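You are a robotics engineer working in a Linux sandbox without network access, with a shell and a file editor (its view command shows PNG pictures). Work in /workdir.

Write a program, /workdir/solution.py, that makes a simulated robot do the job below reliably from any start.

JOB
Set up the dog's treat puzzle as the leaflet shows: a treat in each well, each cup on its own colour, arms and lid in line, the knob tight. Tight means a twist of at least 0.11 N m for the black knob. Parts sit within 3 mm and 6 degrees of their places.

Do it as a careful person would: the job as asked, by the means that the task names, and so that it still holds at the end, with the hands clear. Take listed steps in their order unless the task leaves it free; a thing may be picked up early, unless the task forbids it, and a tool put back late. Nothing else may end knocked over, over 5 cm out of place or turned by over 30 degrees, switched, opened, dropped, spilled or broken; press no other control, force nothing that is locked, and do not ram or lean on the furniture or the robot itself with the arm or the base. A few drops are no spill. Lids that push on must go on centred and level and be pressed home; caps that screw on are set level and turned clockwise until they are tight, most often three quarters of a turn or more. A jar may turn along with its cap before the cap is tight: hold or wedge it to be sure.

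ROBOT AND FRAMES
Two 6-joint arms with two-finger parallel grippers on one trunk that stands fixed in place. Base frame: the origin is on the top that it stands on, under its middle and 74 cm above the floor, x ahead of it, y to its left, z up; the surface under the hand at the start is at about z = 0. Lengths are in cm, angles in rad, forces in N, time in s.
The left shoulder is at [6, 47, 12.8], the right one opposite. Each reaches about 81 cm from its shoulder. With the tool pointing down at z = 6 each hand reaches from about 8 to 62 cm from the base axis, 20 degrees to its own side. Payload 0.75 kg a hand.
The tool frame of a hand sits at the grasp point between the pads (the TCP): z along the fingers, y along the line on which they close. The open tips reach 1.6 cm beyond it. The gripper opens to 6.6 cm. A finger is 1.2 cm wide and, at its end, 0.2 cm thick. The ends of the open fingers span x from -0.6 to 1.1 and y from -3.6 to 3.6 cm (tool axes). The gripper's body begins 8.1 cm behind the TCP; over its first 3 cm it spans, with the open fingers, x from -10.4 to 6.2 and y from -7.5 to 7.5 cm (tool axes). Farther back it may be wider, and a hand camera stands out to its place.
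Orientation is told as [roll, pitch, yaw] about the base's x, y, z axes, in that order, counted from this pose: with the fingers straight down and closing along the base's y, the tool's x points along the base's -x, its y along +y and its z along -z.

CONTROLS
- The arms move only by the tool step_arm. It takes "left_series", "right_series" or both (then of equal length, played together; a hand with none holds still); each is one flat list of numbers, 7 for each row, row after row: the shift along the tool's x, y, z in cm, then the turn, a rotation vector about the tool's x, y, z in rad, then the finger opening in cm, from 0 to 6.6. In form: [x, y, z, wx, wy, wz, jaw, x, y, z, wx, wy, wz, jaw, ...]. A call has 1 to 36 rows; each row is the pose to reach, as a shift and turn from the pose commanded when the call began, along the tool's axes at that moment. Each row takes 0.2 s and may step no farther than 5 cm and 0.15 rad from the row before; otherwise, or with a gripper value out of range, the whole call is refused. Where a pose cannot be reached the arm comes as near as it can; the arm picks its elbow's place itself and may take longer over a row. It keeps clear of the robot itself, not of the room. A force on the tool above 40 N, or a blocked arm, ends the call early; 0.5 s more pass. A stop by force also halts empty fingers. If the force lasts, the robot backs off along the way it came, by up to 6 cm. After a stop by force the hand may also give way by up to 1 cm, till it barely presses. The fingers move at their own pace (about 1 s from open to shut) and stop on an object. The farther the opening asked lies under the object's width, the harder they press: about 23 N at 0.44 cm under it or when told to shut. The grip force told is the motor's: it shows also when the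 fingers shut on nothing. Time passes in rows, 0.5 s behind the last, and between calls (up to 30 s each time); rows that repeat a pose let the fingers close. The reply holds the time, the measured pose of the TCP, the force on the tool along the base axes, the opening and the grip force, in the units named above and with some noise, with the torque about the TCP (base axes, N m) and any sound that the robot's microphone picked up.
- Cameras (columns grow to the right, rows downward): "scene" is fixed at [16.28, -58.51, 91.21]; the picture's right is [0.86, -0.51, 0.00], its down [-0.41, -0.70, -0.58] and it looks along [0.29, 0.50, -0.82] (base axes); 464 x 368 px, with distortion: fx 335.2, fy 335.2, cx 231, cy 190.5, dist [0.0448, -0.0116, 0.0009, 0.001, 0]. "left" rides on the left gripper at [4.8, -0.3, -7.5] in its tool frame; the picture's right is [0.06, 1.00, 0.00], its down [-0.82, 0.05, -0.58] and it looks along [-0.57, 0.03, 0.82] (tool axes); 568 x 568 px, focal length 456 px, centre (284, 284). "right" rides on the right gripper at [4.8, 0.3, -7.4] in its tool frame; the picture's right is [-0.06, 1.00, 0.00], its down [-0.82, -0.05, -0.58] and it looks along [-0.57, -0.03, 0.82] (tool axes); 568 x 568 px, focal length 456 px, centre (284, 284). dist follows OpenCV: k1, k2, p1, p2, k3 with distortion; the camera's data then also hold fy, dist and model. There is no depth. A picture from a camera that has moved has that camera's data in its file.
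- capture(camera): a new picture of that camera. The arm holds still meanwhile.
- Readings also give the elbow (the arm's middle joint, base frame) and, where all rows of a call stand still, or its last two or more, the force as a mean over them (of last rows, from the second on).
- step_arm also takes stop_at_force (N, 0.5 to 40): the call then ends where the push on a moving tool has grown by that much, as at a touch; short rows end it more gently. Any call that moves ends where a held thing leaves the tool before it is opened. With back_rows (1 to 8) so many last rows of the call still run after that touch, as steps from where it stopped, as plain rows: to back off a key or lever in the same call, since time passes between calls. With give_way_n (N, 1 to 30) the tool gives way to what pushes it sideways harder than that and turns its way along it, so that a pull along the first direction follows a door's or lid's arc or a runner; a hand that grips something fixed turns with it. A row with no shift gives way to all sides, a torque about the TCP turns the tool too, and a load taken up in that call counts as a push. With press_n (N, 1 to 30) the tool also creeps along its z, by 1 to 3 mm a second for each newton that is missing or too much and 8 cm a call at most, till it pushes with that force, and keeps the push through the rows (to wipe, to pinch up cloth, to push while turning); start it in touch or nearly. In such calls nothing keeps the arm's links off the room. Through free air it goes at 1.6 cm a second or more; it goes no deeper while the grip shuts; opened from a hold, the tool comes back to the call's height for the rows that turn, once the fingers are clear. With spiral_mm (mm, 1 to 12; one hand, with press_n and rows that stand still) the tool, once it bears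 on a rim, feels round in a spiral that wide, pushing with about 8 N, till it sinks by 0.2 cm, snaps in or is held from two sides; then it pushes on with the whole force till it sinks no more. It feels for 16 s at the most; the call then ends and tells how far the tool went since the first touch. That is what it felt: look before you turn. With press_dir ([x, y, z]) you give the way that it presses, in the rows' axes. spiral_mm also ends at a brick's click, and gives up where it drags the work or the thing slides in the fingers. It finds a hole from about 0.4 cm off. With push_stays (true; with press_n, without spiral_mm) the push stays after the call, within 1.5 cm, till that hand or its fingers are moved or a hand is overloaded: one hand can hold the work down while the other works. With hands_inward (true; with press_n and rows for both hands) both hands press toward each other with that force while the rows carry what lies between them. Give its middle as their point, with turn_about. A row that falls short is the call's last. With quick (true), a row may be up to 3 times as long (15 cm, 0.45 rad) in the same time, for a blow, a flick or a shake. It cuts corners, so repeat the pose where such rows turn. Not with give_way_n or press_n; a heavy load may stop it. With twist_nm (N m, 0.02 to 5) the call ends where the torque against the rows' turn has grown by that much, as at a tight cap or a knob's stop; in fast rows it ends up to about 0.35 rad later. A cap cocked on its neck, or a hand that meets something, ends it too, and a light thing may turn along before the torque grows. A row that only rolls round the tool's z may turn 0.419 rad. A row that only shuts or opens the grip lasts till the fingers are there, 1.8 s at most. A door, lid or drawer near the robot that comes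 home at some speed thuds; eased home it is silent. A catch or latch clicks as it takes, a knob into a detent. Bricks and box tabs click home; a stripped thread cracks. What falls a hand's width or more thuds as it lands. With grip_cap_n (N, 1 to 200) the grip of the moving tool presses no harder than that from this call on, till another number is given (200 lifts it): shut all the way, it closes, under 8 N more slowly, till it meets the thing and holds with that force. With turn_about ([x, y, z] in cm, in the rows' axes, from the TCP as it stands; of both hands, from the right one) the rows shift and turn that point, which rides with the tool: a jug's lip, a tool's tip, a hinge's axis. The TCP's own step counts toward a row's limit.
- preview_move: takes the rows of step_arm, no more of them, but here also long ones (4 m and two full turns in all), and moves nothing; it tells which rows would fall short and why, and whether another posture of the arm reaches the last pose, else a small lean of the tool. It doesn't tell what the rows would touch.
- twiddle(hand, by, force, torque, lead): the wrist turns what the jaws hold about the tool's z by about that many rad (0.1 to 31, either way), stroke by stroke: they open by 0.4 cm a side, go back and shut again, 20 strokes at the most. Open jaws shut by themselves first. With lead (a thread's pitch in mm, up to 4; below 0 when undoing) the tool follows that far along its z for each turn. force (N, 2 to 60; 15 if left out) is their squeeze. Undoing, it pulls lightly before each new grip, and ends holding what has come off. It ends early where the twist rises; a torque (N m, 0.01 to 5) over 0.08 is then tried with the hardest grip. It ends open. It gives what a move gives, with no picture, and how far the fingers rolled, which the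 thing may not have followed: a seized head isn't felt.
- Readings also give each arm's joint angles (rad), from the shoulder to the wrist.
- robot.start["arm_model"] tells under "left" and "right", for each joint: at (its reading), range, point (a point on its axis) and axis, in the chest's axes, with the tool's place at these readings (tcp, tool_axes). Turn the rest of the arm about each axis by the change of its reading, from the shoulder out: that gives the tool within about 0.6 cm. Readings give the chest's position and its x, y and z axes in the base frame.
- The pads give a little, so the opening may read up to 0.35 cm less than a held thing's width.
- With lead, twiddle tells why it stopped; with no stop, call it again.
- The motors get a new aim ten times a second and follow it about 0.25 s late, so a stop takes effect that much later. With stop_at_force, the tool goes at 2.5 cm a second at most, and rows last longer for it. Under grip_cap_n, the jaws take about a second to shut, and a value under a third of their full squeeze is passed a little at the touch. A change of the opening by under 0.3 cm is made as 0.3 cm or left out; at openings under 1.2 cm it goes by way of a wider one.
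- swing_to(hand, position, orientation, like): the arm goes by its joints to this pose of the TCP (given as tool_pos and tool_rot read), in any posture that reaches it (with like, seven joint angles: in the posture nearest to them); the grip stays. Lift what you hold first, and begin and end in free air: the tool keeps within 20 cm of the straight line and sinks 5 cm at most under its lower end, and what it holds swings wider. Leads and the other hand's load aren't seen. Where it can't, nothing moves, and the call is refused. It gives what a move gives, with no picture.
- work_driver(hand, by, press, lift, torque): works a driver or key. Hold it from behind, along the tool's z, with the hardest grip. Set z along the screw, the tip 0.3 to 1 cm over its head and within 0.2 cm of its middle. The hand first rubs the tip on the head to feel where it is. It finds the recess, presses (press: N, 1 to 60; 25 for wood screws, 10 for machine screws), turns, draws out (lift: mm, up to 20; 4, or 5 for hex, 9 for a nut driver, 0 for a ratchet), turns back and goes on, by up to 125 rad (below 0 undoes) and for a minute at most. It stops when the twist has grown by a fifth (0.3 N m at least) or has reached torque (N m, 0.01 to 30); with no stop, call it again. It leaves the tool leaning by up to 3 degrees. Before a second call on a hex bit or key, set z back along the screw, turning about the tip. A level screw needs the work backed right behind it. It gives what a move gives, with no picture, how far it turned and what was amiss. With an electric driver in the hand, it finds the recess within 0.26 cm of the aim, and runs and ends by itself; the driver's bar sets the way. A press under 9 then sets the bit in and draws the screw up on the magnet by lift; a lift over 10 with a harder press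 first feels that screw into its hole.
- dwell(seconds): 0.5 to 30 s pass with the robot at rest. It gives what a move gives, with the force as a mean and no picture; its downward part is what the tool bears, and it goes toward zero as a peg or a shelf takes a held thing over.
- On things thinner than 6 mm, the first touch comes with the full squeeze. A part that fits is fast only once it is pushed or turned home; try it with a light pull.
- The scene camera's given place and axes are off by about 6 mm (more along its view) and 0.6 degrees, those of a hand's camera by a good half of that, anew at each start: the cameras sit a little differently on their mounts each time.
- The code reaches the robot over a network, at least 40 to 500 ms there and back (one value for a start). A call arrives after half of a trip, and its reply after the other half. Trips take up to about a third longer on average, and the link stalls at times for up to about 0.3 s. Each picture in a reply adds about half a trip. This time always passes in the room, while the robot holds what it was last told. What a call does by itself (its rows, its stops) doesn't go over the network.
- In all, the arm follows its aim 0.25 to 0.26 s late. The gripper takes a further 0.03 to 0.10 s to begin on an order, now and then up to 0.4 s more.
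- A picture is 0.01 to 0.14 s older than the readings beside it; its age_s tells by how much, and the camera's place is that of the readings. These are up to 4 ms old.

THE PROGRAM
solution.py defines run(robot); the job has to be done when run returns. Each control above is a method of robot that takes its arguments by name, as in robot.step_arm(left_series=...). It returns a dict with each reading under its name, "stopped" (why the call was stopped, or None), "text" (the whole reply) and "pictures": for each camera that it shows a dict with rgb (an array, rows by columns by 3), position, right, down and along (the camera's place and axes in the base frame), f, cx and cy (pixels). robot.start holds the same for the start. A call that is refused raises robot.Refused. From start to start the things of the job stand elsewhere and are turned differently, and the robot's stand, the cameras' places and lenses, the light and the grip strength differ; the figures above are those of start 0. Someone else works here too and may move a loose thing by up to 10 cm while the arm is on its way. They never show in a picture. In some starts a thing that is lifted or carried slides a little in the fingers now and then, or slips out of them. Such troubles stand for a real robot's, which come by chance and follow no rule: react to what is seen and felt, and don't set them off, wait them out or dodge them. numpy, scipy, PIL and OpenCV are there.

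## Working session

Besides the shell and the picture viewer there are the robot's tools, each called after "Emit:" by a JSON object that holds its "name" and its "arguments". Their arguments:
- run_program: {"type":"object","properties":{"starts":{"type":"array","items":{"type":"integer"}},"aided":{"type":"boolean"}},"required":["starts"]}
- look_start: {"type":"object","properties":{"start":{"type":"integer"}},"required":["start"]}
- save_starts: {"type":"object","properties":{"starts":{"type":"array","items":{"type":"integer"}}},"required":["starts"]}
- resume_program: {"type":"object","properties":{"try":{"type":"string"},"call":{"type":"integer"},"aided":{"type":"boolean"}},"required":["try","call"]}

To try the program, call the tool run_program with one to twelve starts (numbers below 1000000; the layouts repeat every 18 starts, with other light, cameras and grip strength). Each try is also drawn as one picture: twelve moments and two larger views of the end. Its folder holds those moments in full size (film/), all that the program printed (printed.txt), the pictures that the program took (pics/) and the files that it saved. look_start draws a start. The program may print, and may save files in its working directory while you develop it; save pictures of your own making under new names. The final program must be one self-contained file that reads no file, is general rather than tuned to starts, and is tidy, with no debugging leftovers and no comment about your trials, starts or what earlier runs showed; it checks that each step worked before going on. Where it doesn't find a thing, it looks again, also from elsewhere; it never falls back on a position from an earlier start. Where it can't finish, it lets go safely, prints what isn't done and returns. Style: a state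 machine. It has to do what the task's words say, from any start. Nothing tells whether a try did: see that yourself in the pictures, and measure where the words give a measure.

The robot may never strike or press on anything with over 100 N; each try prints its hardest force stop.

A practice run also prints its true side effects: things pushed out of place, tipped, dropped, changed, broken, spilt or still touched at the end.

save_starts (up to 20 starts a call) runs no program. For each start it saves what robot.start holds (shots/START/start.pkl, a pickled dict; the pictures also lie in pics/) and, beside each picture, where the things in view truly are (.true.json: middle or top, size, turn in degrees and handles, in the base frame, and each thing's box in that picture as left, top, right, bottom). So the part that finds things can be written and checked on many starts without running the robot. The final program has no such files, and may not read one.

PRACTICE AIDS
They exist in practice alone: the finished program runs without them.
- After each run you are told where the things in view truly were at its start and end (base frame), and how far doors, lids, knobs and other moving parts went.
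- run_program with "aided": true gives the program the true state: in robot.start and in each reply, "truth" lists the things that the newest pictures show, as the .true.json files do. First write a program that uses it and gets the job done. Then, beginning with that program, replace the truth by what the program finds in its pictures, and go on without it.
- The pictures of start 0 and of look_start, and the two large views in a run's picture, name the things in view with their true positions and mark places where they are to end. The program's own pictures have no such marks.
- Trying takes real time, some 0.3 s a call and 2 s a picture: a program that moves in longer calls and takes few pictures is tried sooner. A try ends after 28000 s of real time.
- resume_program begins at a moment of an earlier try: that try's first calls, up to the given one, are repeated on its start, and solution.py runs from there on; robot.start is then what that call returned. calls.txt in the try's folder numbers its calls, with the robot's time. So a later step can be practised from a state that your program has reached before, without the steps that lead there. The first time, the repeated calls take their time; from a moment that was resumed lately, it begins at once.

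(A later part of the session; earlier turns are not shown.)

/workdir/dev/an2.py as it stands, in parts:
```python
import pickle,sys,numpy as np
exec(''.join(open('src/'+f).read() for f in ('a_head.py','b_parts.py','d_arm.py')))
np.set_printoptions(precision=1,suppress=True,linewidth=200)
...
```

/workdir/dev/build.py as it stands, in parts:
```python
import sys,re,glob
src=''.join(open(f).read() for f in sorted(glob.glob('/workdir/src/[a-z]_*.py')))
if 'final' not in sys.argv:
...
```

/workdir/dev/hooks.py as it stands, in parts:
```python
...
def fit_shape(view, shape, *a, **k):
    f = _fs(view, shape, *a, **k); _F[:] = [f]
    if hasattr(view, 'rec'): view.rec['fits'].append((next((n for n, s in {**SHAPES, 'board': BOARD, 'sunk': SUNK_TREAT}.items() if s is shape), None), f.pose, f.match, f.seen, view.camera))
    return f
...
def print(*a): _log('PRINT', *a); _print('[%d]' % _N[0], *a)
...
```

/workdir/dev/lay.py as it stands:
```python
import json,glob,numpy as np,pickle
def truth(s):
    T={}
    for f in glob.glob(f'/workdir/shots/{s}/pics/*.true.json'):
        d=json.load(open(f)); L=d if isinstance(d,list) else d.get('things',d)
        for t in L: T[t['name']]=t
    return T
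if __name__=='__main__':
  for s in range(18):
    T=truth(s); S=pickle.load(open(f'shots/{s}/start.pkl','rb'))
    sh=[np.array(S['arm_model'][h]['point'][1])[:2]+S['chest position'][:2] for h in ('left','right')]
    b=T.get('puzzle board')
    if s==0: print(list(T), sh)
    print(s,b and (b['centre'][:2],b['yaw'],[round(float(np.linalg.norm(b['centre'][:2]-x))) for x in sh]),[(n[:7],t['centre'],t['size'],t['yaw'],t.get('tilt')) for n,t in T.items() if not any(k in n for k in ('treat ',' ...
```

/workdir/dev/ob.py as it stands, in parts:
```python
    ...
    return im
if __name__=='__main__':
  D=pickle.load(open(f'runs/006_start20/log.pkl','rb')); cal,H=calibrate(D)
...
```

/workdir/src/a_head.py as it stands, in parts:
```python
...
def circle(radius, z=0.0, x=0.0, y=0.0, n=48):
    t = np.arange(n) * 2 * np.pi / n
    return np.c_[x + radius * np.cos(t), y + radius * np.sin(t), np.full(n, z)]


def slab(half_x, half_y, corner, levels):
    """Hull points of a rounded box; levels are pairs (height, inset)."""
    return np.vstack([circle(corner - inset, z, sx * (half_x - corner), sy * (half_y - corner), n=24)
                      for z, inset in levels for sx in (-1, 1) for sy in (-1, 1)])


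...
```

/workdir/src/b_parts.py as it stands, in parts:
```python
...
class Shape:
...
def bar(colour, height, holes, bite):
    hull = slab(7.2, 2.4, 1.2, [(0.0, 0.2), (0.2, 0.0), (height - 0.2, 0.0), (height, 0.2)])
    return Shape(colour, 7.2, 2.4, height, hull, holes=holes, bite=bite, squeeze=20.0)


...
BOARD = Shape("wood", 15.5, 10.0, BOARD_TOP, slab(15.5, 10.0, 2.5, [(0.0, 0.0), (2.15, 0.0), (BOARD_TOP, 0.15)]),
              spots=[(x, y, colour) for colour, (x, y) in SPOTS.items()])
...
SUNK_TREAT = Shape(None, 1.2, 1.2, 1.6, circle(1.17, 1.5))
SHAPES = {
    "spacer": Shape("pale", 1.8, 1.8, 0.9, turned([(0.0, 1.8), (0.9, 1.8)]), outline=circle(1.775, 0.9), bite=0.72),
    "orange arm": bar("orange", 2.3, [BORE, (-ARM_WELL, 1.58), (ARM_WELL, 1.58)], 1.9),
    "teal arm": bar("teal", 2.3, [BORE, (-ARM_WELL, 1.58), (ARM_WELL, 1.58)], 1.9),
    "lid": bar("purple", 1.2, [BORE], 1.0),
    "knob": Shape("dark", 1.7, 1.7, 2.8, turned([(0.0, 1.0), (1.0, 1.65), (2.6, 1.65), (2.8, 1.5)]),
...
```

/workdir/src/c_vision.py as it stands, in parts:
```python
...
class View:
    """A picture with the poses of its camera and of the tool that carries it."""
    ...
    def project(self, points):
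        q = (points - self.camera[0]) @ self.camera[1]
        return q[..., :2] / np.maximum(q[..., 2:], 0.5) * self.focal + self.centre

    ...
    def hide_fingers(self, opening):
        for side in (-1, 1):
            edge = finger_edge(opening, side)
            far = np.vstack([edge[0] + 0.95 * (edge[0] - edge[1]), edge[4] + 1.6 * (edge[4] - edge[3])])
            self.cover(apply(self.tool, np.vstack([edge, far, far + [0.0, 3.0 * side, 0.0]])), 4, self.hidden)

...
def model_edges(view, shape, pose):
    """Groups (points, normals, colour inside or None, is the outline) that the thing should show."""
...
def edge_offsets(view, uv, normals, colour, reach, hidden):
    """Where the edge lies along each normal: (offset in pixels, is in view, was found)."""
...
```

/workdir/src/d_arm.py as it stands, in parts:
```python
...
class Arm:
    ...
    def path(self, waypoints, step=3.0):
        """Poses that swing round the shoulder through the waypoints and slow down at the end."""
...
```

View /workdir/runs/008_start2/film.png

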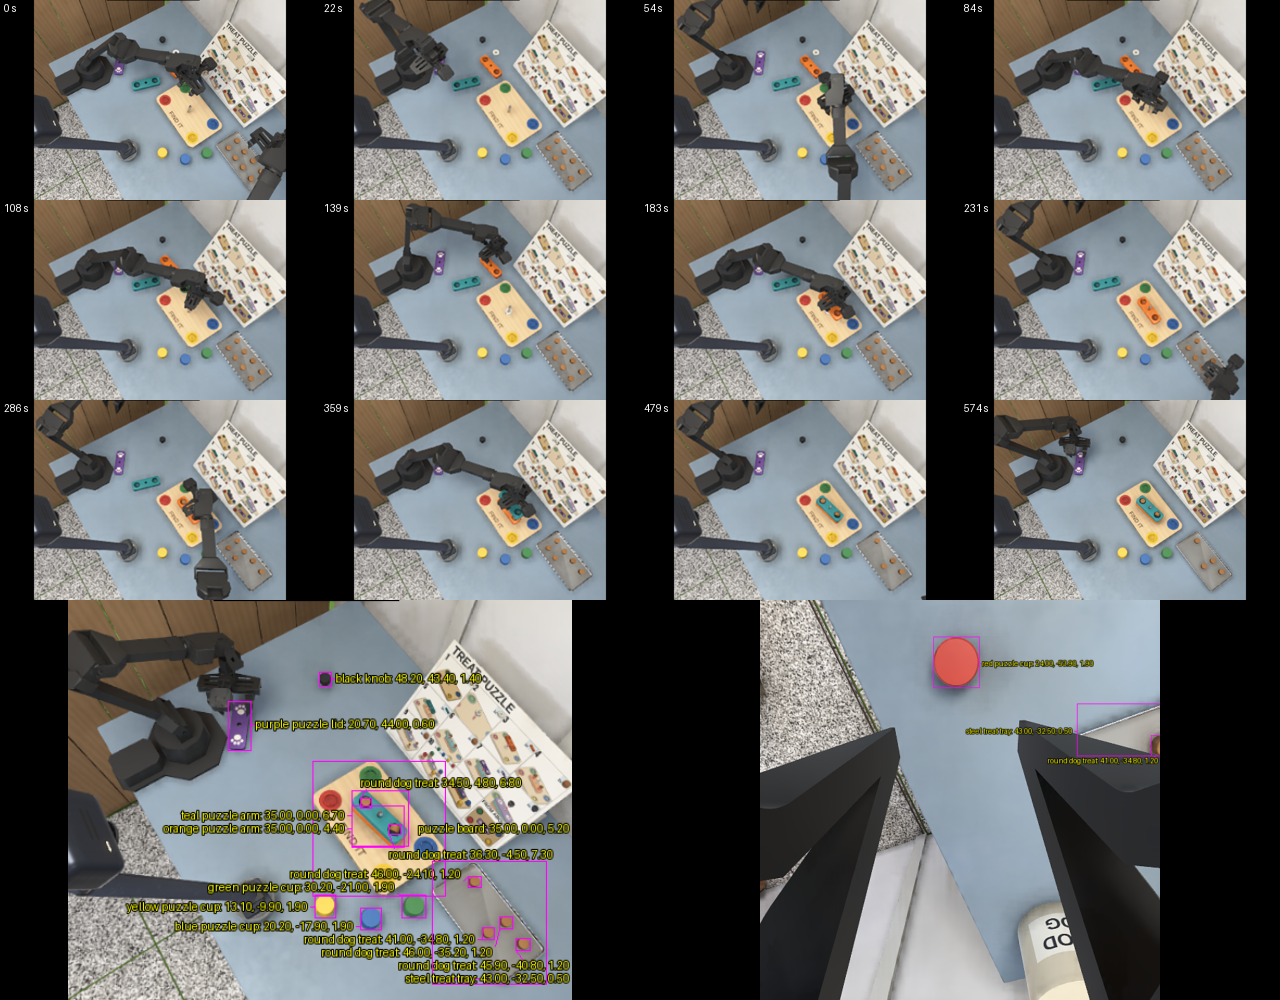

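```bash
cd /workdir && ls runs/008_start2/pics | head -5; cat > dev/vw.py <<'E'
"""vw.py RUN call[:crop] ... -> dev/v.png with the fits drawn"""
import pickle,sys,glob,numpy as np,cv2
exec(''.join(open('/workdir/src/'+f).read() for f in ('a_head.py','b_parts.py','c_vision.py')))
np.set_printoptions(precision=2,suppress=True,linewidth=200)
ALL={**SHAPES,'board':BOARD,'sunk':SUNK_TREAT}
def load(run):
    D=pickle.load(open(f'/workdir/runs/{run}/log.pkl','rb')); R={}
    for r in D['V']: R[r['call']]=r
    pics=sorted(glob.glob(f'/workdir/runs/{run}/pics/*.png')); pics=[p for p in pics if not p.split('/')[-1].startswith('000')]
    calls=sorted(R)
    if len(pics)!=len(calls): print('pics',len(pics),'calls',len(calls))
    for c,p in zip(calls,pics): R[c]['file']=p
    return R
def mk(r):
    pic=dict(r['pic'],rgb=cv2.imread(r['file'])[...,::-1].copy())
    v=View(pic,r['gains'],r['reading'],r['tool'],r['camera']); v.hide_fingers(r['opening']); v.rgb=pic['rgb']; return v
def draw(v,fits,crop=None,size=380,label='',marks=True):
    x0,y0,w=crop or (0,0,568); k=size/w
    im=cv2.resize(np.ascontiguousarray(v.rgb[y0:y0+w,x0:x0+w,::-1]),(size,size),interpolation=cv2.INTER_CUBIC if k>1 else cv2.INTER_AREA)
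    for name,pose,match,seen,cam in fits if marks else []:
        if name is None: continue
        v.camera=cam
        for pts,n,col,_ in model_edges(v,ALL[name],pose):
            for u in (v.project(pts)+.5-[x0,y0])*k: cv2.circle(im,(int(u[0]),int(u[1])),1,(0,255,0) if match>.6 else (255,0,255),-1)
    cv2.putText(im,label,(3,13),0,.45,(255,255,255),3); cv2.putText(im,label,(3,13),0,.45,(0,0,200),1); return im
def sheet(ims,n=4,out='/workdir/dev/v.png'):
    n=min(n,len(ims)); ims=ims+[ims[0]*0]*(-len(ims)%n)
    cv2.imwrite(out,np.vstack([np.hstack(ims[i:i+n]) for i in range(0,len(ims),n)]))
if __name__=='__main__':
    R=load(sys.argv[1]); ims=[]
    if len(sys.argv)==2:
        for c,r in R.items(): print(c,r['hand'],r['tool'][0],[(f[0],round(f[2],2)) for f in r['fits']][-3:])
        sys.exit()
    for a in sys.argv[2:]:
        marks=not a.endswith('-'); a=a.rstrip('-')
        c,*crop=a.split(':'); r=R[int(c)]; crop=[int(x) for x in crop[0].split(',')] if crop else None
        ims.append(draw(mk(r),r['fits'],crop,label=c+' '+' '.join('%s %.2f'%((f[0] or '')[:5],f[2]) for f in r['fits'][-3:]),marks=marks))
    sheet(ims)
E
python3 dev/vw.py 008_start2 | tail -42 | cut -c1-130
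```

```text
000_left.json
000_left.png
000_right.json
000_right.png
000_scene.json
91 left [34.49 -0.29 16.91] [('orange arm', np.float64(0.81)), ('board', np.float64(1.0))]
93 left [34.85  0.12 13.54] [('orange arm', np.float64(0.8)), ('board', np.float64(1.0))]
103 left [34.35 -0.28 16.82] [('orange arm', np.float64(0.78)), ('board', np.float64(1.0))]
105 left [34.65  0.09 13.39] [('orange arm', np.float64(0.8)), ('board', np.float64(1.0))]
118 left [34.43 -0.22 16.85] [('orange arm', np.float64(0.78)), ('board', np.float64(1.0))]
120 left [34.57 -0.09 13.37] [('orange arm', np.float64(0.81)), ('board', np.float64(1.0))]
137 left [34.54  0.4  15.07] [('board', np.float64(1.0)), ('orange arm', np.float64(0.59))]
142 right [ 40.38 -40.09   8.21] [('treat', np.float64(1.0)), ('treat', np.float64(1.0)), ('treat', np.float64(1.0))]
144 right [ 39.81 -40.42   4.66] [('treat', np.float64(0.9))]
150 right [ 39.79 -40.42   5.28] [('treat', np.float64(1.0))]
154 right [34.34  4.95 12.25] [('treat', np.float64(0.45)), ('board', np.float64(1.0))]
156 right [34.55  5.03  9.31] [('treat', np.float64(0.45)), ('board', np.float64(1.0))]
168 right [34.63  4.77 13.17] [('board', np.float64(1.0)), ('sunk', np.float64(1.0))]
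171 right [ 40.07 -34.96   7.92] [('treat', np.float64(1.0)), ('treat', np.float64(1.0)), ('treat', np.float64(1.0))]
173 right [ 40.14 -34.42   4.5 ] [('treat', np.float64(1.0))]
179 right [ 39.93 -34.93   5.13] [('treat', np.float64(1.0))]
182 right [34.49 -4.6  13.36] [('treat', np.float64(0.0)), ('board', np.float64(0.96))]
184 right [34.68 -4.32  8.63] [('treat', np.float64(0.0)), ('board', np.float64(1.0))]
193 right [34.65 -4.44 12.77] [('board', np.float64(1.0)), ('sunk', np.float64(1.0))]
198 left [25.77 25.12  8.44] [('teal arm', np.float64(0.34)), ('teal arm', np.float64(0.41)), ('teal arm', np.float64(0.83))]
200 left [25.92 25.4   4.98] [('teal arm', np.float64(0.84))]
206 left [25.56 25.58  4.16] [('teal arm', np.float64(0.84))]
209 left [34.26 -0.04 17.43] [('teal arm', np.float64(0.82)), ('board', np.float64(1.0))]
211 left [34.64  0.17 13.44] [('teal arm', np.float64(0.83)), ('board', np.float64(1.0))]
225 left [34.38  0.05 16.62] [('teal arm', np.float64(0.81)), ('board', np.float64(1.0))]
227 left [34.57 -0.17 12.97] [('teal arm', np.float64(0.81)), ('board', np.float64(1.0))]
242 left [34.69  0.02 15.63] [('board', np.float64(1.0)), ('teal arm', np.float64(0.85))]
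247 right [ 39.95 -28.61   8.58] [('treat', np.float64(1.0)), ('treat', np.float64(1.0)), ('treat', np.float64(1.0))]
250 right [ 40.22 -24.32   8.23] [('treat', np.float64(1.0)), ('treat', np.float64(1.0)), ('treat', np.float64(1.0))]
252 right [ 40.02 -24.26   4.92] [('treat', np.float64(0.9))]
259 right [ 39.92 -24.6    5.  ] [('treat', np.float64(0.97))]
262 right [34.35  4.83 15.25] [('treat', np.float64(1.0)), ('board', np.float64(1.0))]
264 right [34.97  4.42 11.51] [('treat', np.float64(1.0)), ('board', np.float64(1.0))]
276 right [34.48  4.95 14.35] [('board', np.float64(1.0)), ('sunk', np.float64(0.72))]
279 right [ 45.77 -29.92   7.86] [('treat', np.float64(1.0)), ('treat', np.float64(1.0))]
281 right [ 45.34 -29.38   4.17] [('treat', np.float64(1.0))]
292 right [ 45.43 -29.7    5.39] [('treat', np.float64(1.0))]
295 right [34.91 -4.51 15.96] [('treat', np.float64(0.97)), ('board', np.float64(1.0))]
297 right [34.83 -4.31 12.  ] [('treat', np.float64(0.91)), ('board', np.float64(1.0))]
309 right [34.77 -4.73 15.3 ] [('board', np.float64(1.0)), ('sunk', np.float64(0.4))]
326 left [20.15 44.72  7.91] [('lid', np.float64(0.37)), ('lid', np.float64(0.44)), ('lid', np.float64(0.75))]
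328 left [20.15 44.73  6.12] [('lid', np.float64(0.83))]
```

```bash
cd /workdir && python3 dev/vw.py 008_start2 | head -34 | tail -14 | cut -c1-110; python3 dev/vw.py 008_start2 154:170,200,230 156:170,200,230 184:170,200,230 264:170,200,230 168:130,100,300 193:130,100,300 276:130,100,300 309:130,100,300 137 242 211 120
```

```text
55 left [49.7  33.03  3.87] [('spacer', np.float64(0.67))]
58 left [34.62 -0.16 16.53] [('spacer', np.float64(0.53)), ('board', np.float64(1.0))]
60 left [35.26  0.16 13.32] [('spacer', np.float64(0.49)), ('board', np.float64(1.0))]
77 left [34.92  0.13 14.66] [('board', np.float64(1.0)), ('spacer', np.float64(0.58))]
80 left [42.27 26.79  8.37] [('orange arm', np.float64(0.52)), ('orange arm', np.float64(0.45)), ('orange arm'
82 left [41.85 26.56  4.74] [('orange arm', np.float64(0.87))]
88 left [41.9  26.61  4.12] [('orange arm', np.float64(0.84))]
91 left [34.49 -0.29 16.91] [('orange arm', np.float64(0.81)), ('board', np.float64(1.0))]
93 left [34.85  0.12 13.54] [('orange arm', np.float64(0.8)), ('board', np.float64(1.0))]
103 left [34.35 -0.28 16.82] [('orange arm', np.float64(0.78)), ('board', np.float64(1.0))]
105 left [34.65  0.09 13.39] [('orange arm', np.float64(0.8)), ('board', np.float64(1.0))]
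118 left [34.43 -0.22 16.85] [('orange arm', np.float64(0.78)), ('board', np.float64(1.0))]
120 left [34.57 -0.09 13.37] [('orange arm', np.float64(0.81)), ('board', np.float64(1.0))]
137 left [34.54  0.4  15.07] [('board', np.float64(1.0)), ('orange arm', np.float64(0.59))]
```

View /workdir/dev/v.png

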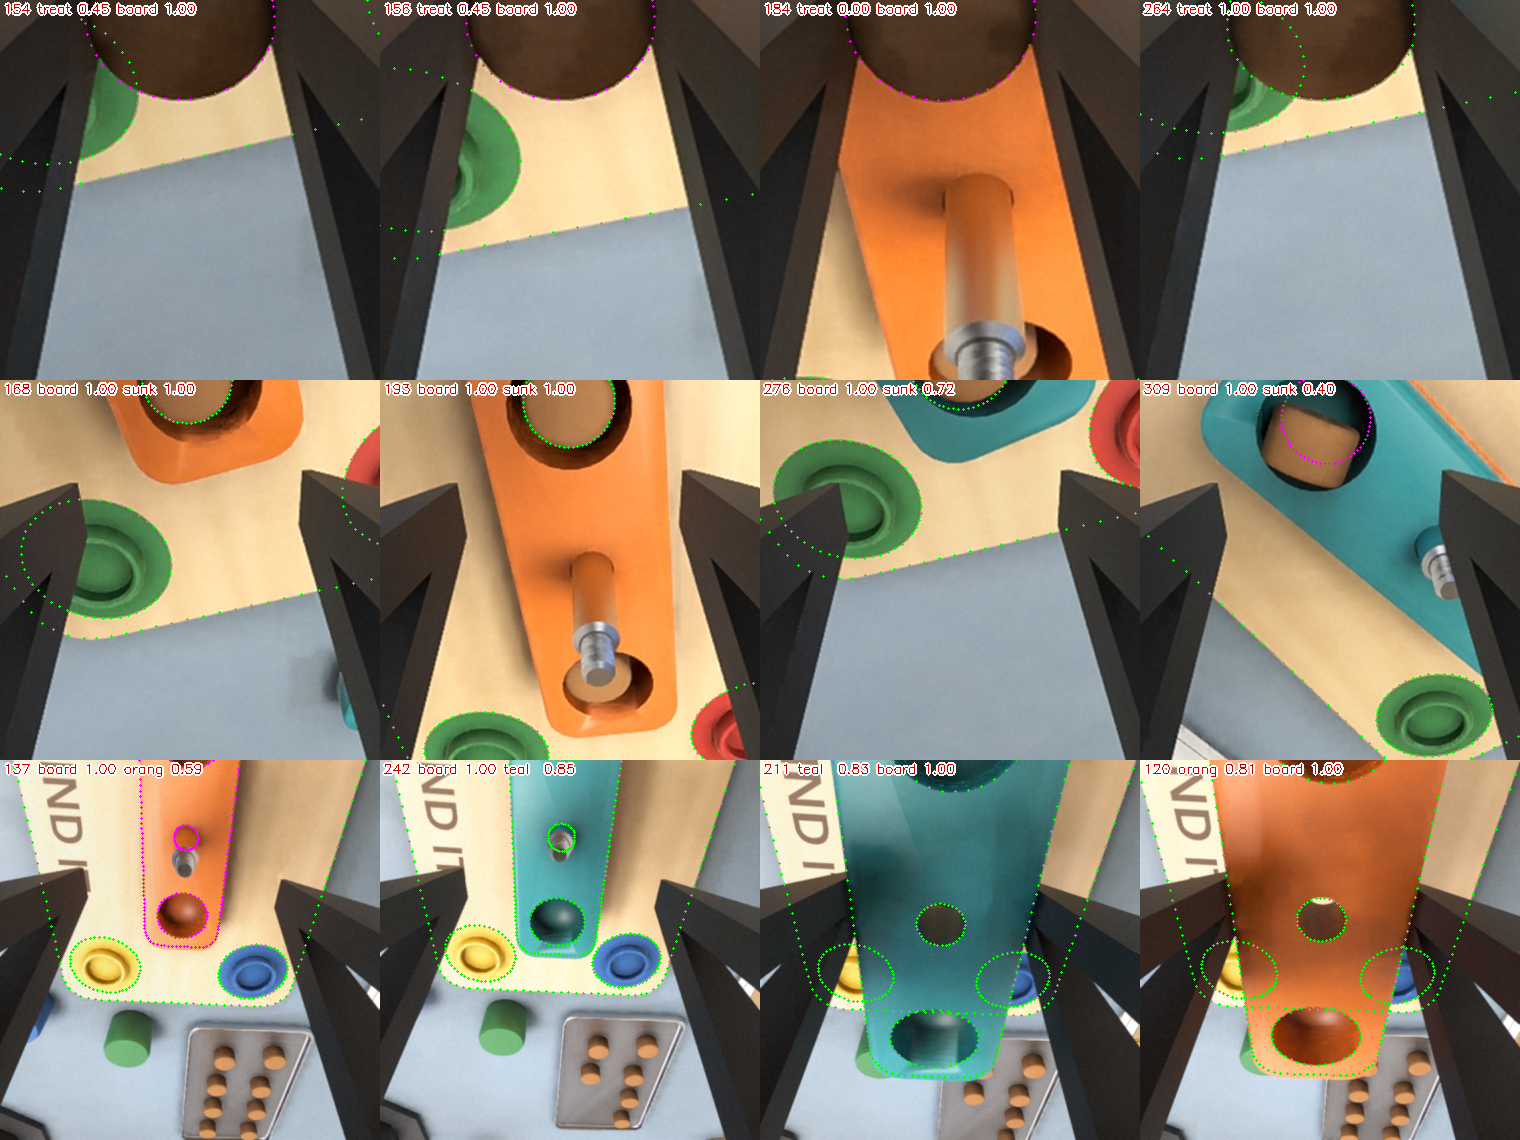

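```bash
cd /workdir && python3 dev/vw.py 008_start2 55:140,90,300 58:140,90,300 60:140,90,300 77:140,20,240 137:180,0,300 137:180,0,300- 88 326
```

```text
(no output)
```

View /workdir/dev/v.png

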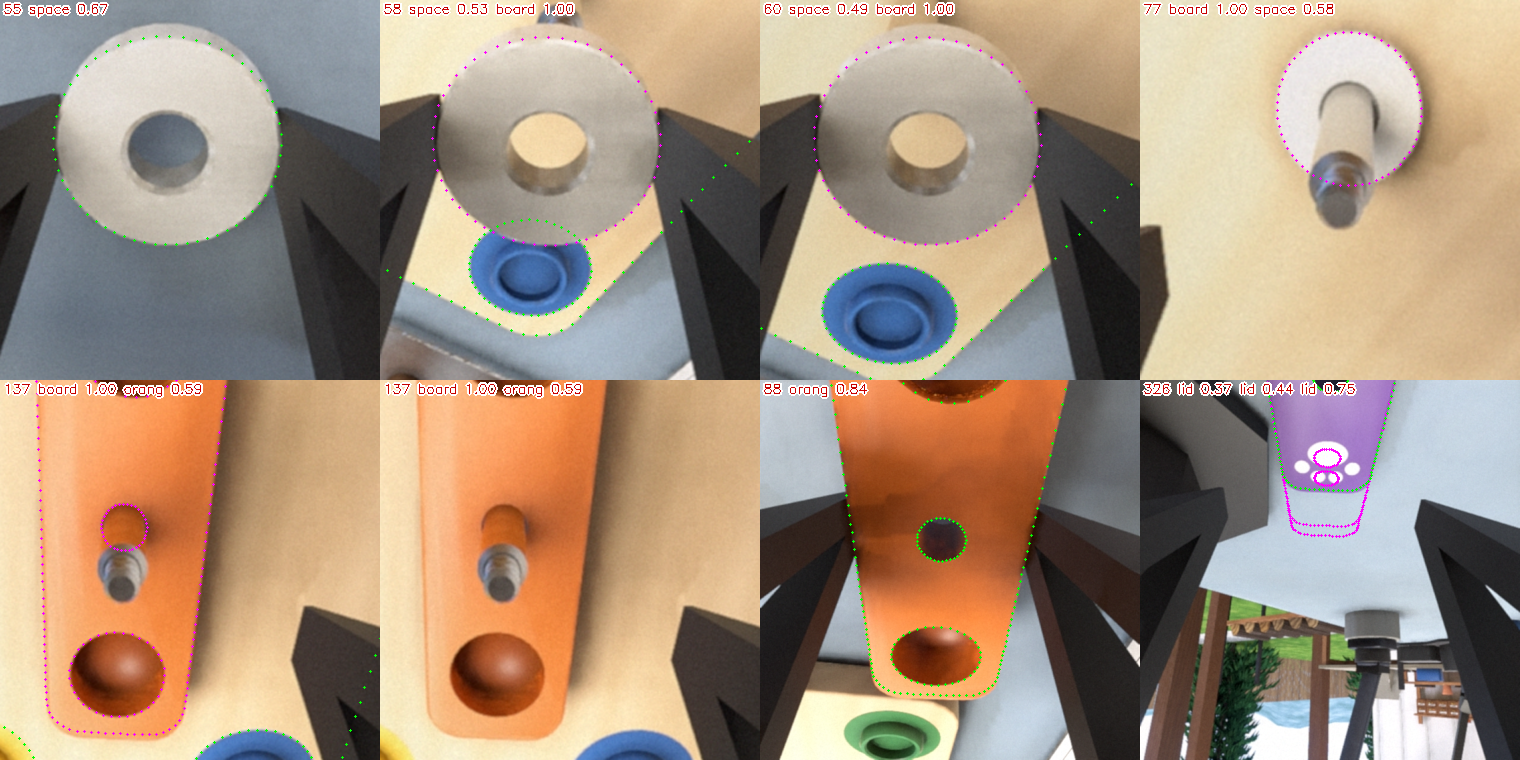

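```bash
cd /workdir && python3 -c "
import sys; sys.path.insert(0,'dev')
from lay import truth
T=truth(2)
for n,t in T.items():
    if 'treat' not in n or n.endswith('1'): print(n,t['size'])" | head -20
cat > dev/bar.py <<'E'
import sys; sys.argv=sys.argv[:1]
exec(open('/workdir/dev/vw.py').read().split("if __name__")[0])
from scipy.optimize import minimize
R=load('008_start2')
items=[]
for c in (80,82,88,91,120,137,198,200,206,211,242,326,328):
    r=R[c]; v=mk(r); f=max((f for f in r['fits'] if f[0] in('orange arm','teal arm','lid')),key=lambda f:f[2]); v.camera=f[4]; items.append((c,v,f[0],f[1]))
def shape(name,p):
    hl,hw,co,ins,wx,wr,br=p; s=SHAPES[name]; h=s.height
    return Shape(s.colour,hl,hw,h,slab(hl,hw,co,[(0,ins),(ins,0),(h-ins,0),(h,ins)]),holes=[(0,br)]+([(-wx,wr),(wx,wr)] if name!='lid' else []))
def ev(p,show=False):
    tot=0
    for c,v,name,pose in items:
        s=shape(name,p); f=fit_shape(v,s,pose,[.3,.3,.15,.02,.02,.03],6)
        o=[]
        for pts,n,col,_ in model_edges(v,s,f.pose):
            off,seen,ok=edge_offsets(v,v.project(pts),n,col,5,None); o.append(off[ok])
        a=np.concatenate(o); tot+=1-f.match
        if show: print(c,name,'%.2f'%f.match,f.twist[:3],[(len(x),round(float(np.median(x)),1)) for x in o if len(x)])
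    return tot/len(items)
p=np.array([7.2,2.4,1.2,.2,4.8,1.58,.65]); print(ev(p,True))
for it in range(2):
  for k,st in enumerate([.05,.03,.15,.05,.03,.03,.02]):
    c=[(ev(p+np.eye(7)[k]*st*d),d) for d in (-3,-2,-1,0,1,2,3)]; p=p+np.eye(7)[k]*st*min(c)[1]; print(k,np.round([x[0] for x in c],3).tolist(),p)
ev(p,True)
E
time python3 dev/bar.py
```

```text
puzzle board [31.0, 20.0, 10.3]
yellow puzzle cup [4.7, 4.7, 3.8]
blue puzzle cup [4.7, 4.7, 3.8]
green puzzle cup [4.7, 4.7, 3.8]
white spacer [3.6, 3.6, 0.9]
orange puzzle arm [14.4, 4.8, 2.3]
teal puzzle arm [14.4, 4.8, 2.3]
purple puzzle lid [14.4, 4.8, 1.2]
80 orange arm 0.86 [-0.01  0.02  0.04] [(81, 1.3), (36, -0.2), (36, -0.2)]
82 orange arm 0.88 [0.   0.02 0.03] [(78, 0.9), (36, -0.1), (36, -0.1), (5, -0.4)]
88 orange arm 0.84 [-0.  0.  0.] [(57, 0.6), (36, 0.1), (8, -0.2), (36, -0.1)]
91 orange arm 0.81 [-0. -0. -0.] [(65, 0.7), (36, 0.4), (8, -0.2), (36, -0.0)]
120 orange arm 0.81 [-0.  0.  0.] [(62, 0.8), (36, 0.3), (8, -0.2), (36, -0.0)]
137 orange arm 0.62 [-0.02 -0.01 -0.02] [(49, 1.4), (32, 0.5), (6, -0.2), (36, -0.3)]
198 teal arm 0.83 [-0.01  0.01  0.02] [(78, 1.5), (36, -0.0), (36, -0.1)]
200 teal arm 0.86 [-0.01  0.01  0.02] [(76, 1.2), (36, 0.1), (36, 0.0)]
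206 teal arm 0.83 [ 0.  0. -0.] [(59, 0.8), (36, 0.3), (9, 0.0), (36, 0.2)]
211 teal arm 0.86 [0.   0.01 0.01] [(60, 0.2), (36, 0.3), (9, 0.0), (36, 0.1)]
242 teal arm 0.89 [-0.   -0.06  0.02] [(94, 0.1), (31, 0.2), (36, 0.0)]
326 lid 1.00 [-0.03 -0.04 -0.03] [(65, -0.5), (14, -0.1)]
328 lid 1.00 [-0.03 -0.04 -0.02] [(75, -0.3), (36, -0.3)]
0.14703940889022646
0 [0.157, 0.157, 0.156, 0.147, 0.147, 0.107, 0.074] [7.35 2.4  1.2  0.2  4.8  1.58 0.65]
1 [0.346, 0.251, 0.151, 0.074, 0.065, 0.073, 0.14] [7.35 2.43 1.2  0.2  4.8  1.58 0.65]
2 [0.105, 0.085, 0.055, 0.065, 0.079, 0.119, 0.141] [7.35 2.43 1.05 0.2  4.8  1.58 0.65]
3 [0.098, 0.064, 0.05, 0.055, 0.093, 0.128, 0.151] [7.35 2.43 1.05 0.15 4.8  1.58 0.65]
4 [0.133, 0.11, 0.064, 0.05, 0.054, 0.103, 0.138] [7.35 2.43 1.05 0.15 4.8  1.58 0.65]
5 [0.19, 0.134, 0.075, 0.05, 0.109, 0.209, 0.249] [7.35 2.43 1.05 0.15 4.8  1.58 0.65]
6 [0.182, 0.15, 0.088, 0.05, 0.048, 0.103, 0.178] [7.35 2.43 1.05 0.15 4.8  1.58 0.67]
0 [0.13, 0.107, 0.065, 0.048, 0.046, 0.047, 0.046] [7.4  2.43 1.05 0.15 4.8  1.58 0.67]
1 [0.152, 0.085, 0.052, 0.046, 0.079, 0.153, 0.203] [7.4  2.43 1.05 0.15 4.8  1.58 0.67]
2 [0.098, 0.089, 0.059, 0.046, 0.046, 0.057, 0.09] [7.4  2.43 1.2  0.15 4.8  1.58 0.67]
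3 [0.14, 0.077, 0.052, 0.046, 0.052, 0.069, 0.111] [7.4  2.43 1.2  0.15 4.8  1.58 0.67]
4 [0.118, 0.09, 0.066, 0.046, 0.049, 0.068, 0.108] [7.4  2.43 1.2  0.15 4.8  1.58 0.67]
5 [0.181, 0.14, 0.061, 0.046, 0.091, 0.177, 0.233] [7.4  2.43 1.2  0.15 4.8  1.58 0.67]
6 [0.145, 0.083, 0.046, 0.046, 0.102, 0.177, 0.204] [7.4  2.43 1.2  0.15 4.8  1.58 0.67]
80 orange arm 0.99 [ 0.   -0.05 -0.09] [(95, 0.2), (36, -0.7), (36, -0.1), (2, -1.6)]
82 orange arm 1.00 [ 0.01 -0.04 -0.07] [(96, -0.1), (36, -0.8), (36, -0.2), (5, -1.0)]
88 orange arm 0.88 [ 0.01 -0.04 -0.06] [(68, -0.8), (36, -0.7), (8, -0.9), (36, -0.2)]
91 orange arm 0.96 [ 0.   -0.06 -0.07] [(78, -1.1), (36, -0.2), (8, -1.1), (36, -0.1)]
120 orange arm 0.95 [ 0.   -0.05 -0.07] [(74, -0.9), (36, -0.2), (8, -1.1), (36, -0.2)]
137 orange arm 0.74 [-0.   -0.03 -0.06] [(63, 0.6), (30, 0.3), (7, -0.6), (36, -0.2)]
198 teal arm 0.99 [ 0.07 -0.02 -0.13] [(94, 0.9), (36, -0.5), (36, -0.1)]
200 teal arm 1.00 [ 0.06 -0.01 -0.09] [(96, 0.5), (36, -0.5), (36, -0.0), (2, -1.0)]
206 teal arm 0.98 [ 0.06 -0.01 -0.07] [(79, -0.2), (36, -0.5), (9, -0.7), (36, 0.1)]
211 teal arm 0.96 [ 0.   -0.04 -0.05] [(77, -0.8), (36, -0.3), (9, -0.9), (36, 0.1)]
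242 teal arm 0.94 [-0.   -0.05 -0.09] [(94, -0.5), (30, 0.4), (36, -0.1)]
326 lid 1.00 [-0.08 -0.11 -0.17] [(65, -0.6), (13, -0.1)]
328 lid 1.00 [-0.12 -0.15 -0.19] [(75, -0.1), (36, -0.4)]
real	0m11.820s
user	0m11.587s
sys	0m0.409s
```

```bash
cd /workdir && python3 - <<'E'
s=open('dev/bar.py').read()
s=s[:s.index("p=np.array([7.2")]+'''
for ins in (0.001,.04,.08,.12):
    print(ins,[round(ev([7.2,2.4,co,ins,4.8,1.58,.66]),3) for co in (.8,.9,1.0,1.1,1.2)])
ev([7.2,2.4,1.0,.04,4.8,1.58,.66],True)
'''
exec(s)
E
```

```text
0.001 [np.float64(0.108), np.float64(0.089), np.float64(0.075), np.float64(0.063), np.float64(0.056)]
0.04 [np.float64(0.111), np.float64(0.099), np.float64(0.081), np.float64(0.061), np.float64(0.057)]
0.08 [np.float64(0.115), np.float64(0.103), np.float64(0.104), np.float64(0.087), np.float64(0.092)]
0.12 [np.float64(0.111), np.float64(0.11), np.float64(0.117), np.float64(0.123), np.float64(0.122)]
80 orange arm 0.93 [ 0.01 -0.01 -0.03] [(96, 0.8), (36, -0.4), (36, -0.1), (1, -1.2)]
82 orange arm 0.93 [ 0.   -0.02 -0.04] [(96, 0.0), (36, -0.4), (36, -0.2), (5, -0.8)]
88 orange arm 0.88 [ 0.   -0.04 -0.06] [(63, -1.2), (36, -0.2), (8, -0.9), (36, -0.1)]
91 orange arm 0.91 [-0.   -0.05 -0.07] [(77, -1.3), (36, 0.2), (8, -0.9), (36, -0.1)]
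120 orange arm 0.93 [ 0.   -0.06 -0.07] [(75, -1.1), (36, 0.2), (8, -1.0), (36, -0.1)]
137 orange arm 0.69 [-0.01 -0.03 -0.05] [(62, 0.9), (31, 0.4), (6, -0.4), (36, -0.3)]
198 teal arm 0.92 [ 0.04 -0.02 -0.09] [(94, 1.1), (36, -0.3), (36, -0.1)]
200 teal arm 0.99 [ 0.05 -0.   -0.07] [(96, 0.3), (36, -0.2), (36, 0.1), (2, -0.6)]
206 teal arm 0.97 [ 0.06 -0.01 -0.07] [(81, -0.6), (36, -0.0), (9, -0.7), (36, 0.2)]
211 teal arm 0.93 [-0.   -0.04 -0.05] [(81, -1.2), (36, 0.1), (9, -0.9), (36, 0.2)]
242 teal arm 0.88 [-0.   -0.04 -0.07] [(94, -0.2), (30, 0.4), (36, -0.1)]
326 lid 1.00 [-0.09 -0.11 -0.16] [(64, -0.6), (14, -0.1)]
328 lid 1.00 [-0.1  -0.13 -0.16] [(75, -0.3), (36, -0.2)]
```

```bash
cd /workdir && python3 - <<'E'
s=open('dev/bar.py').read()
s=s[:s.index("p=np.array([7.2")]+'''
for hw in (2.32,2.35,2.38,2.4):
    print(hw,[round(float(ev([7.2,hw,co,.001,4.8,1.58,.66])),3) for co in (1.0,1.1,1.2,1.3,1.4)])
ev([7.2,2.35,1.2,.001,4.8,1.58,.66],True)
'''
exec(s)
E
```

```text
2.32 [0.122, 0.13, 0.14, 0.158, 0.173]
2.35 [0.076, 0.078, 0.078, 0.092, 0.119]
2.38 [0.056, 0.052, 0.047, 0.061, 0.08]
2.4 [0.075, 0.063, 0.056, 0.062, 0.081]
80 orange arm 0.85 [-0.01  0.    0.01] [(96, 1.5), (36, -0.5), (36, -0.2)]
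82 orange arm 0.99 [-0.01 -0.01 -0.  ] [(96, 1.3), (36, -0.4), (36, -0.3), (5, -0.5)]
88 orange arm 0.86 [ 0.   -0.02 -0.02] [(63, 0.1), (36, -0.3), (8, -0.5), (36, -0.1)]
91 orange arm 0.94 [-0.01 -0.03 -0.04] [(75, 0.0), (36, 0.1), (8, -0.5), (36, -0.1)]
120 orange arm 0.93 [-0.01 -0.03 -0.04] [(72, 0.1), (36, 0.1), (8, -0.5), (36, -0.1)]
137 orange arm 0.69 [-0.04 -0.01 -0.  ] [(63, 1.8), (30, 0.3), (6, -0.2), (36, -0.3)]
198 teal arm 0.86 [ 0.01 -0.02 -0.01] [(94, 2.1), (36, -0.4), (36, -0.1)]
200 teal arm 0.94 [ 0.01  0.   -0.01] [(96, 1.5), (36, -0.3), (36, 0.1), (1, 0.2)]
206 teal arm 0.98 [ 0.03 -0.01 -0.04] [(81, 0.9), (36, -0.2), (9, -0.2), (36, 0.2)]
211 teal arm 0.99 [ 0.   -0.02 -0.02] [(80, 0.2), (36, -0.0), (9, -0.5), (36, 0.1)]
242 teal arm 0.95 [-0.01  0.    0.04] [(94, 0.5), (30, 0.3), (36, -0.2)]
326 lid 1.00 [0.   0.01 0.  ] [(64, -0.3), (13, -0.1)]
328 lid 1.00 [-0.04 -0.05 -0.05] [(75, 0.1), (36, -0.4)]
```

```bash
cd /workdir && tail -42 runs/008_start2/log.txt | cut -c1-260
```

```text
 334   settle n=6 [ 0.16  0.1  -2.67] bias [0. 0. 0. 0. 0. 0.]
 335    TEXT step_arm left hand out of reach, approached as far as the arm can: row 1 (row 1: the arm would meet the robot's body; short by 0.8 cm and 0.017 rad) / left joints allow a turn about the tool's z of: [0.0, -0.175]
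 335     nudge z 0.81 miss [ 0.17  0.1  -3.77] ang 0.7 
 336    TEXT step_arm left hand out of reach, approached as far as the arm can: row 1 (row 1: the arm would meet the robot's body; short by 0.7 cm and 0.017 rad) / left joints allow a turn about the tool's z of: [0.0, -0.175]
 336     nudge z 0.41 miss [ 0.17  0.12 -4.16] ang 0.7 
 337    TEXT step_arm left hand out of reach, approached as far as the arm can: row 1 (row 1: the arm would meet the robot's body; short by 0.7 cm and 0.017 rad) / left joints allow a turn about the tool's z of: [0.0, -0.175]
 337     nudge z 0.41 miss [ 0.18  0.12 -4.16] ang 0.7 
 338    TEXT step_arm left hand out of reach, approached as far as the arm can: row 1 (row 1: the arm would meet the robot's body; short by 0.6 cm and 0.017 rad) / left joints allow a turn about the tool's z of: [0.0, -0.175]
 338     nudge z 0.41 miss [ 0.19  0.13 -4.15] ang 0.7 
 339    TEXT step_arm left hand out of reach, approached as far as the arm can: row 1 (row 1: the arm would meet the robot's body; short by 0.7 cm and 0.017 rad) / left joints allow a turn about the tool's z of: [0.0, -0.175]
 339     nudge z 0.41 miss [ 0.19  0.13 -4.15] ang 0.7 
 340    TEXT step_arm left hand out of reach, approached as far as the arm can: row 1 (row 1: the arm would meet the robot's body; short by 0.7 cm and 0.017 rad) / left joints allow a turn about the tool's z of: [0.0, -0.175]
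 340     nudge z 0.41 miss [ 0.2   0.13 -4.15] ang 0.7 
 341    TEXT step_arm left hand out of reach, approached as far as the arm can: row 1 (row 1: the arm would meet the robot's body; short by 0.6 cm and 0.017 rad) / left joints allow a turn about the tool's z of: [0.0, -0.175]
 341     nudge z 0.41 miss [ 0.2   0.14 -4.14] ang 0.7 
 341   settle n=6 [ 0.2   0.14 -4.14] bias [0. 0. 0. 0. 0. 0.]
 342    TEXT step_arm left joints allow a turn about the tool's z of: [0.349, -5.76]
 342   jaw (0.0,) {'grip_cap_n': 20.0} 0.0
 342 PRINT the fingers missed the lid
 342 RECOVER  
 343    TEXT step_arm left joints allow a turn about the tool's z of: [0.0, -0.175]
 343   jaw (6.1,) {} 6.09
 344    TEXT step_arm left joints allow a turn about the tool's z of: [0.349, -5.585]
 344 LOCATE lid on the post 
 344 PLAN  
 344 APPROACH  left yaw 4.07 tilt 0.60 cost 0.51 spot None
 345    TEXT step_arm left joints allow a turn about the tool's z of: [0.349, -5.585]
 346    PREVIEW left hand would fall short: row 1 (row 1: the arm would meet the robot's body; short by 3.6 cm and 0.0 rad; no clear posture reaches the last pose from here; it does with the tool turned by [0.122, 0.175, -0.14] rad about the base axes)
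 346 PLAN  
 346 APPROACH  left yaw 0.93 tilt -0.15 cost 1.66 spot None
 347    TEXT step_arm left joints allow a turn about the tool's z of: [2.094, -3.84]
 348    TEXT step_arm left joints allow a turn about the tool's z of: [4.014, -2.094]
 349    TEXT step_arm left joints allow a turn about the tool's z of: [1.92, 0.0]
 350    PREVIEW left hand would fall short: row 1 (row 1: the arm would meet the robot's body; short by 5.0 cm and 0.0 rad; no clear posture reaches the last pose from here; it does with the tool turned by [-0.052, 0.262, -0.035] rad about the base axes)
 350 PLAN  
 350 APPROACH  left yaw 4.07 tilt 0.24 cost 2.02 spot None
 351    TEXT step_arm left joints allow a turn about the tool's z of: [2.443, -3.491]
 352    TEXT step_arm left joints allow a turn about the tool's z of: [0.698, 0.0]
 353    TEXT step_arm left hand out of reach, approached as far as the arm can: row 1 (row 1: the arm would meet the robot's body; short by 0.5 cm and 0.0 rad) / left joints allow a turn about the tool's z of: [0.698, 0.0]
 354    PREVIEW left hand would fall short: row 1 (row 1: the arm would meet the robot's body; short by 5.3 cm and 0.0 rad; no clear posture reaches the last pose from here; it does with the tool turned by [-0.052, 0.262, -0.052] rad about the base axes)
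 354 PLAN  
 354 PRINT Not done: no hand can take the lid
```

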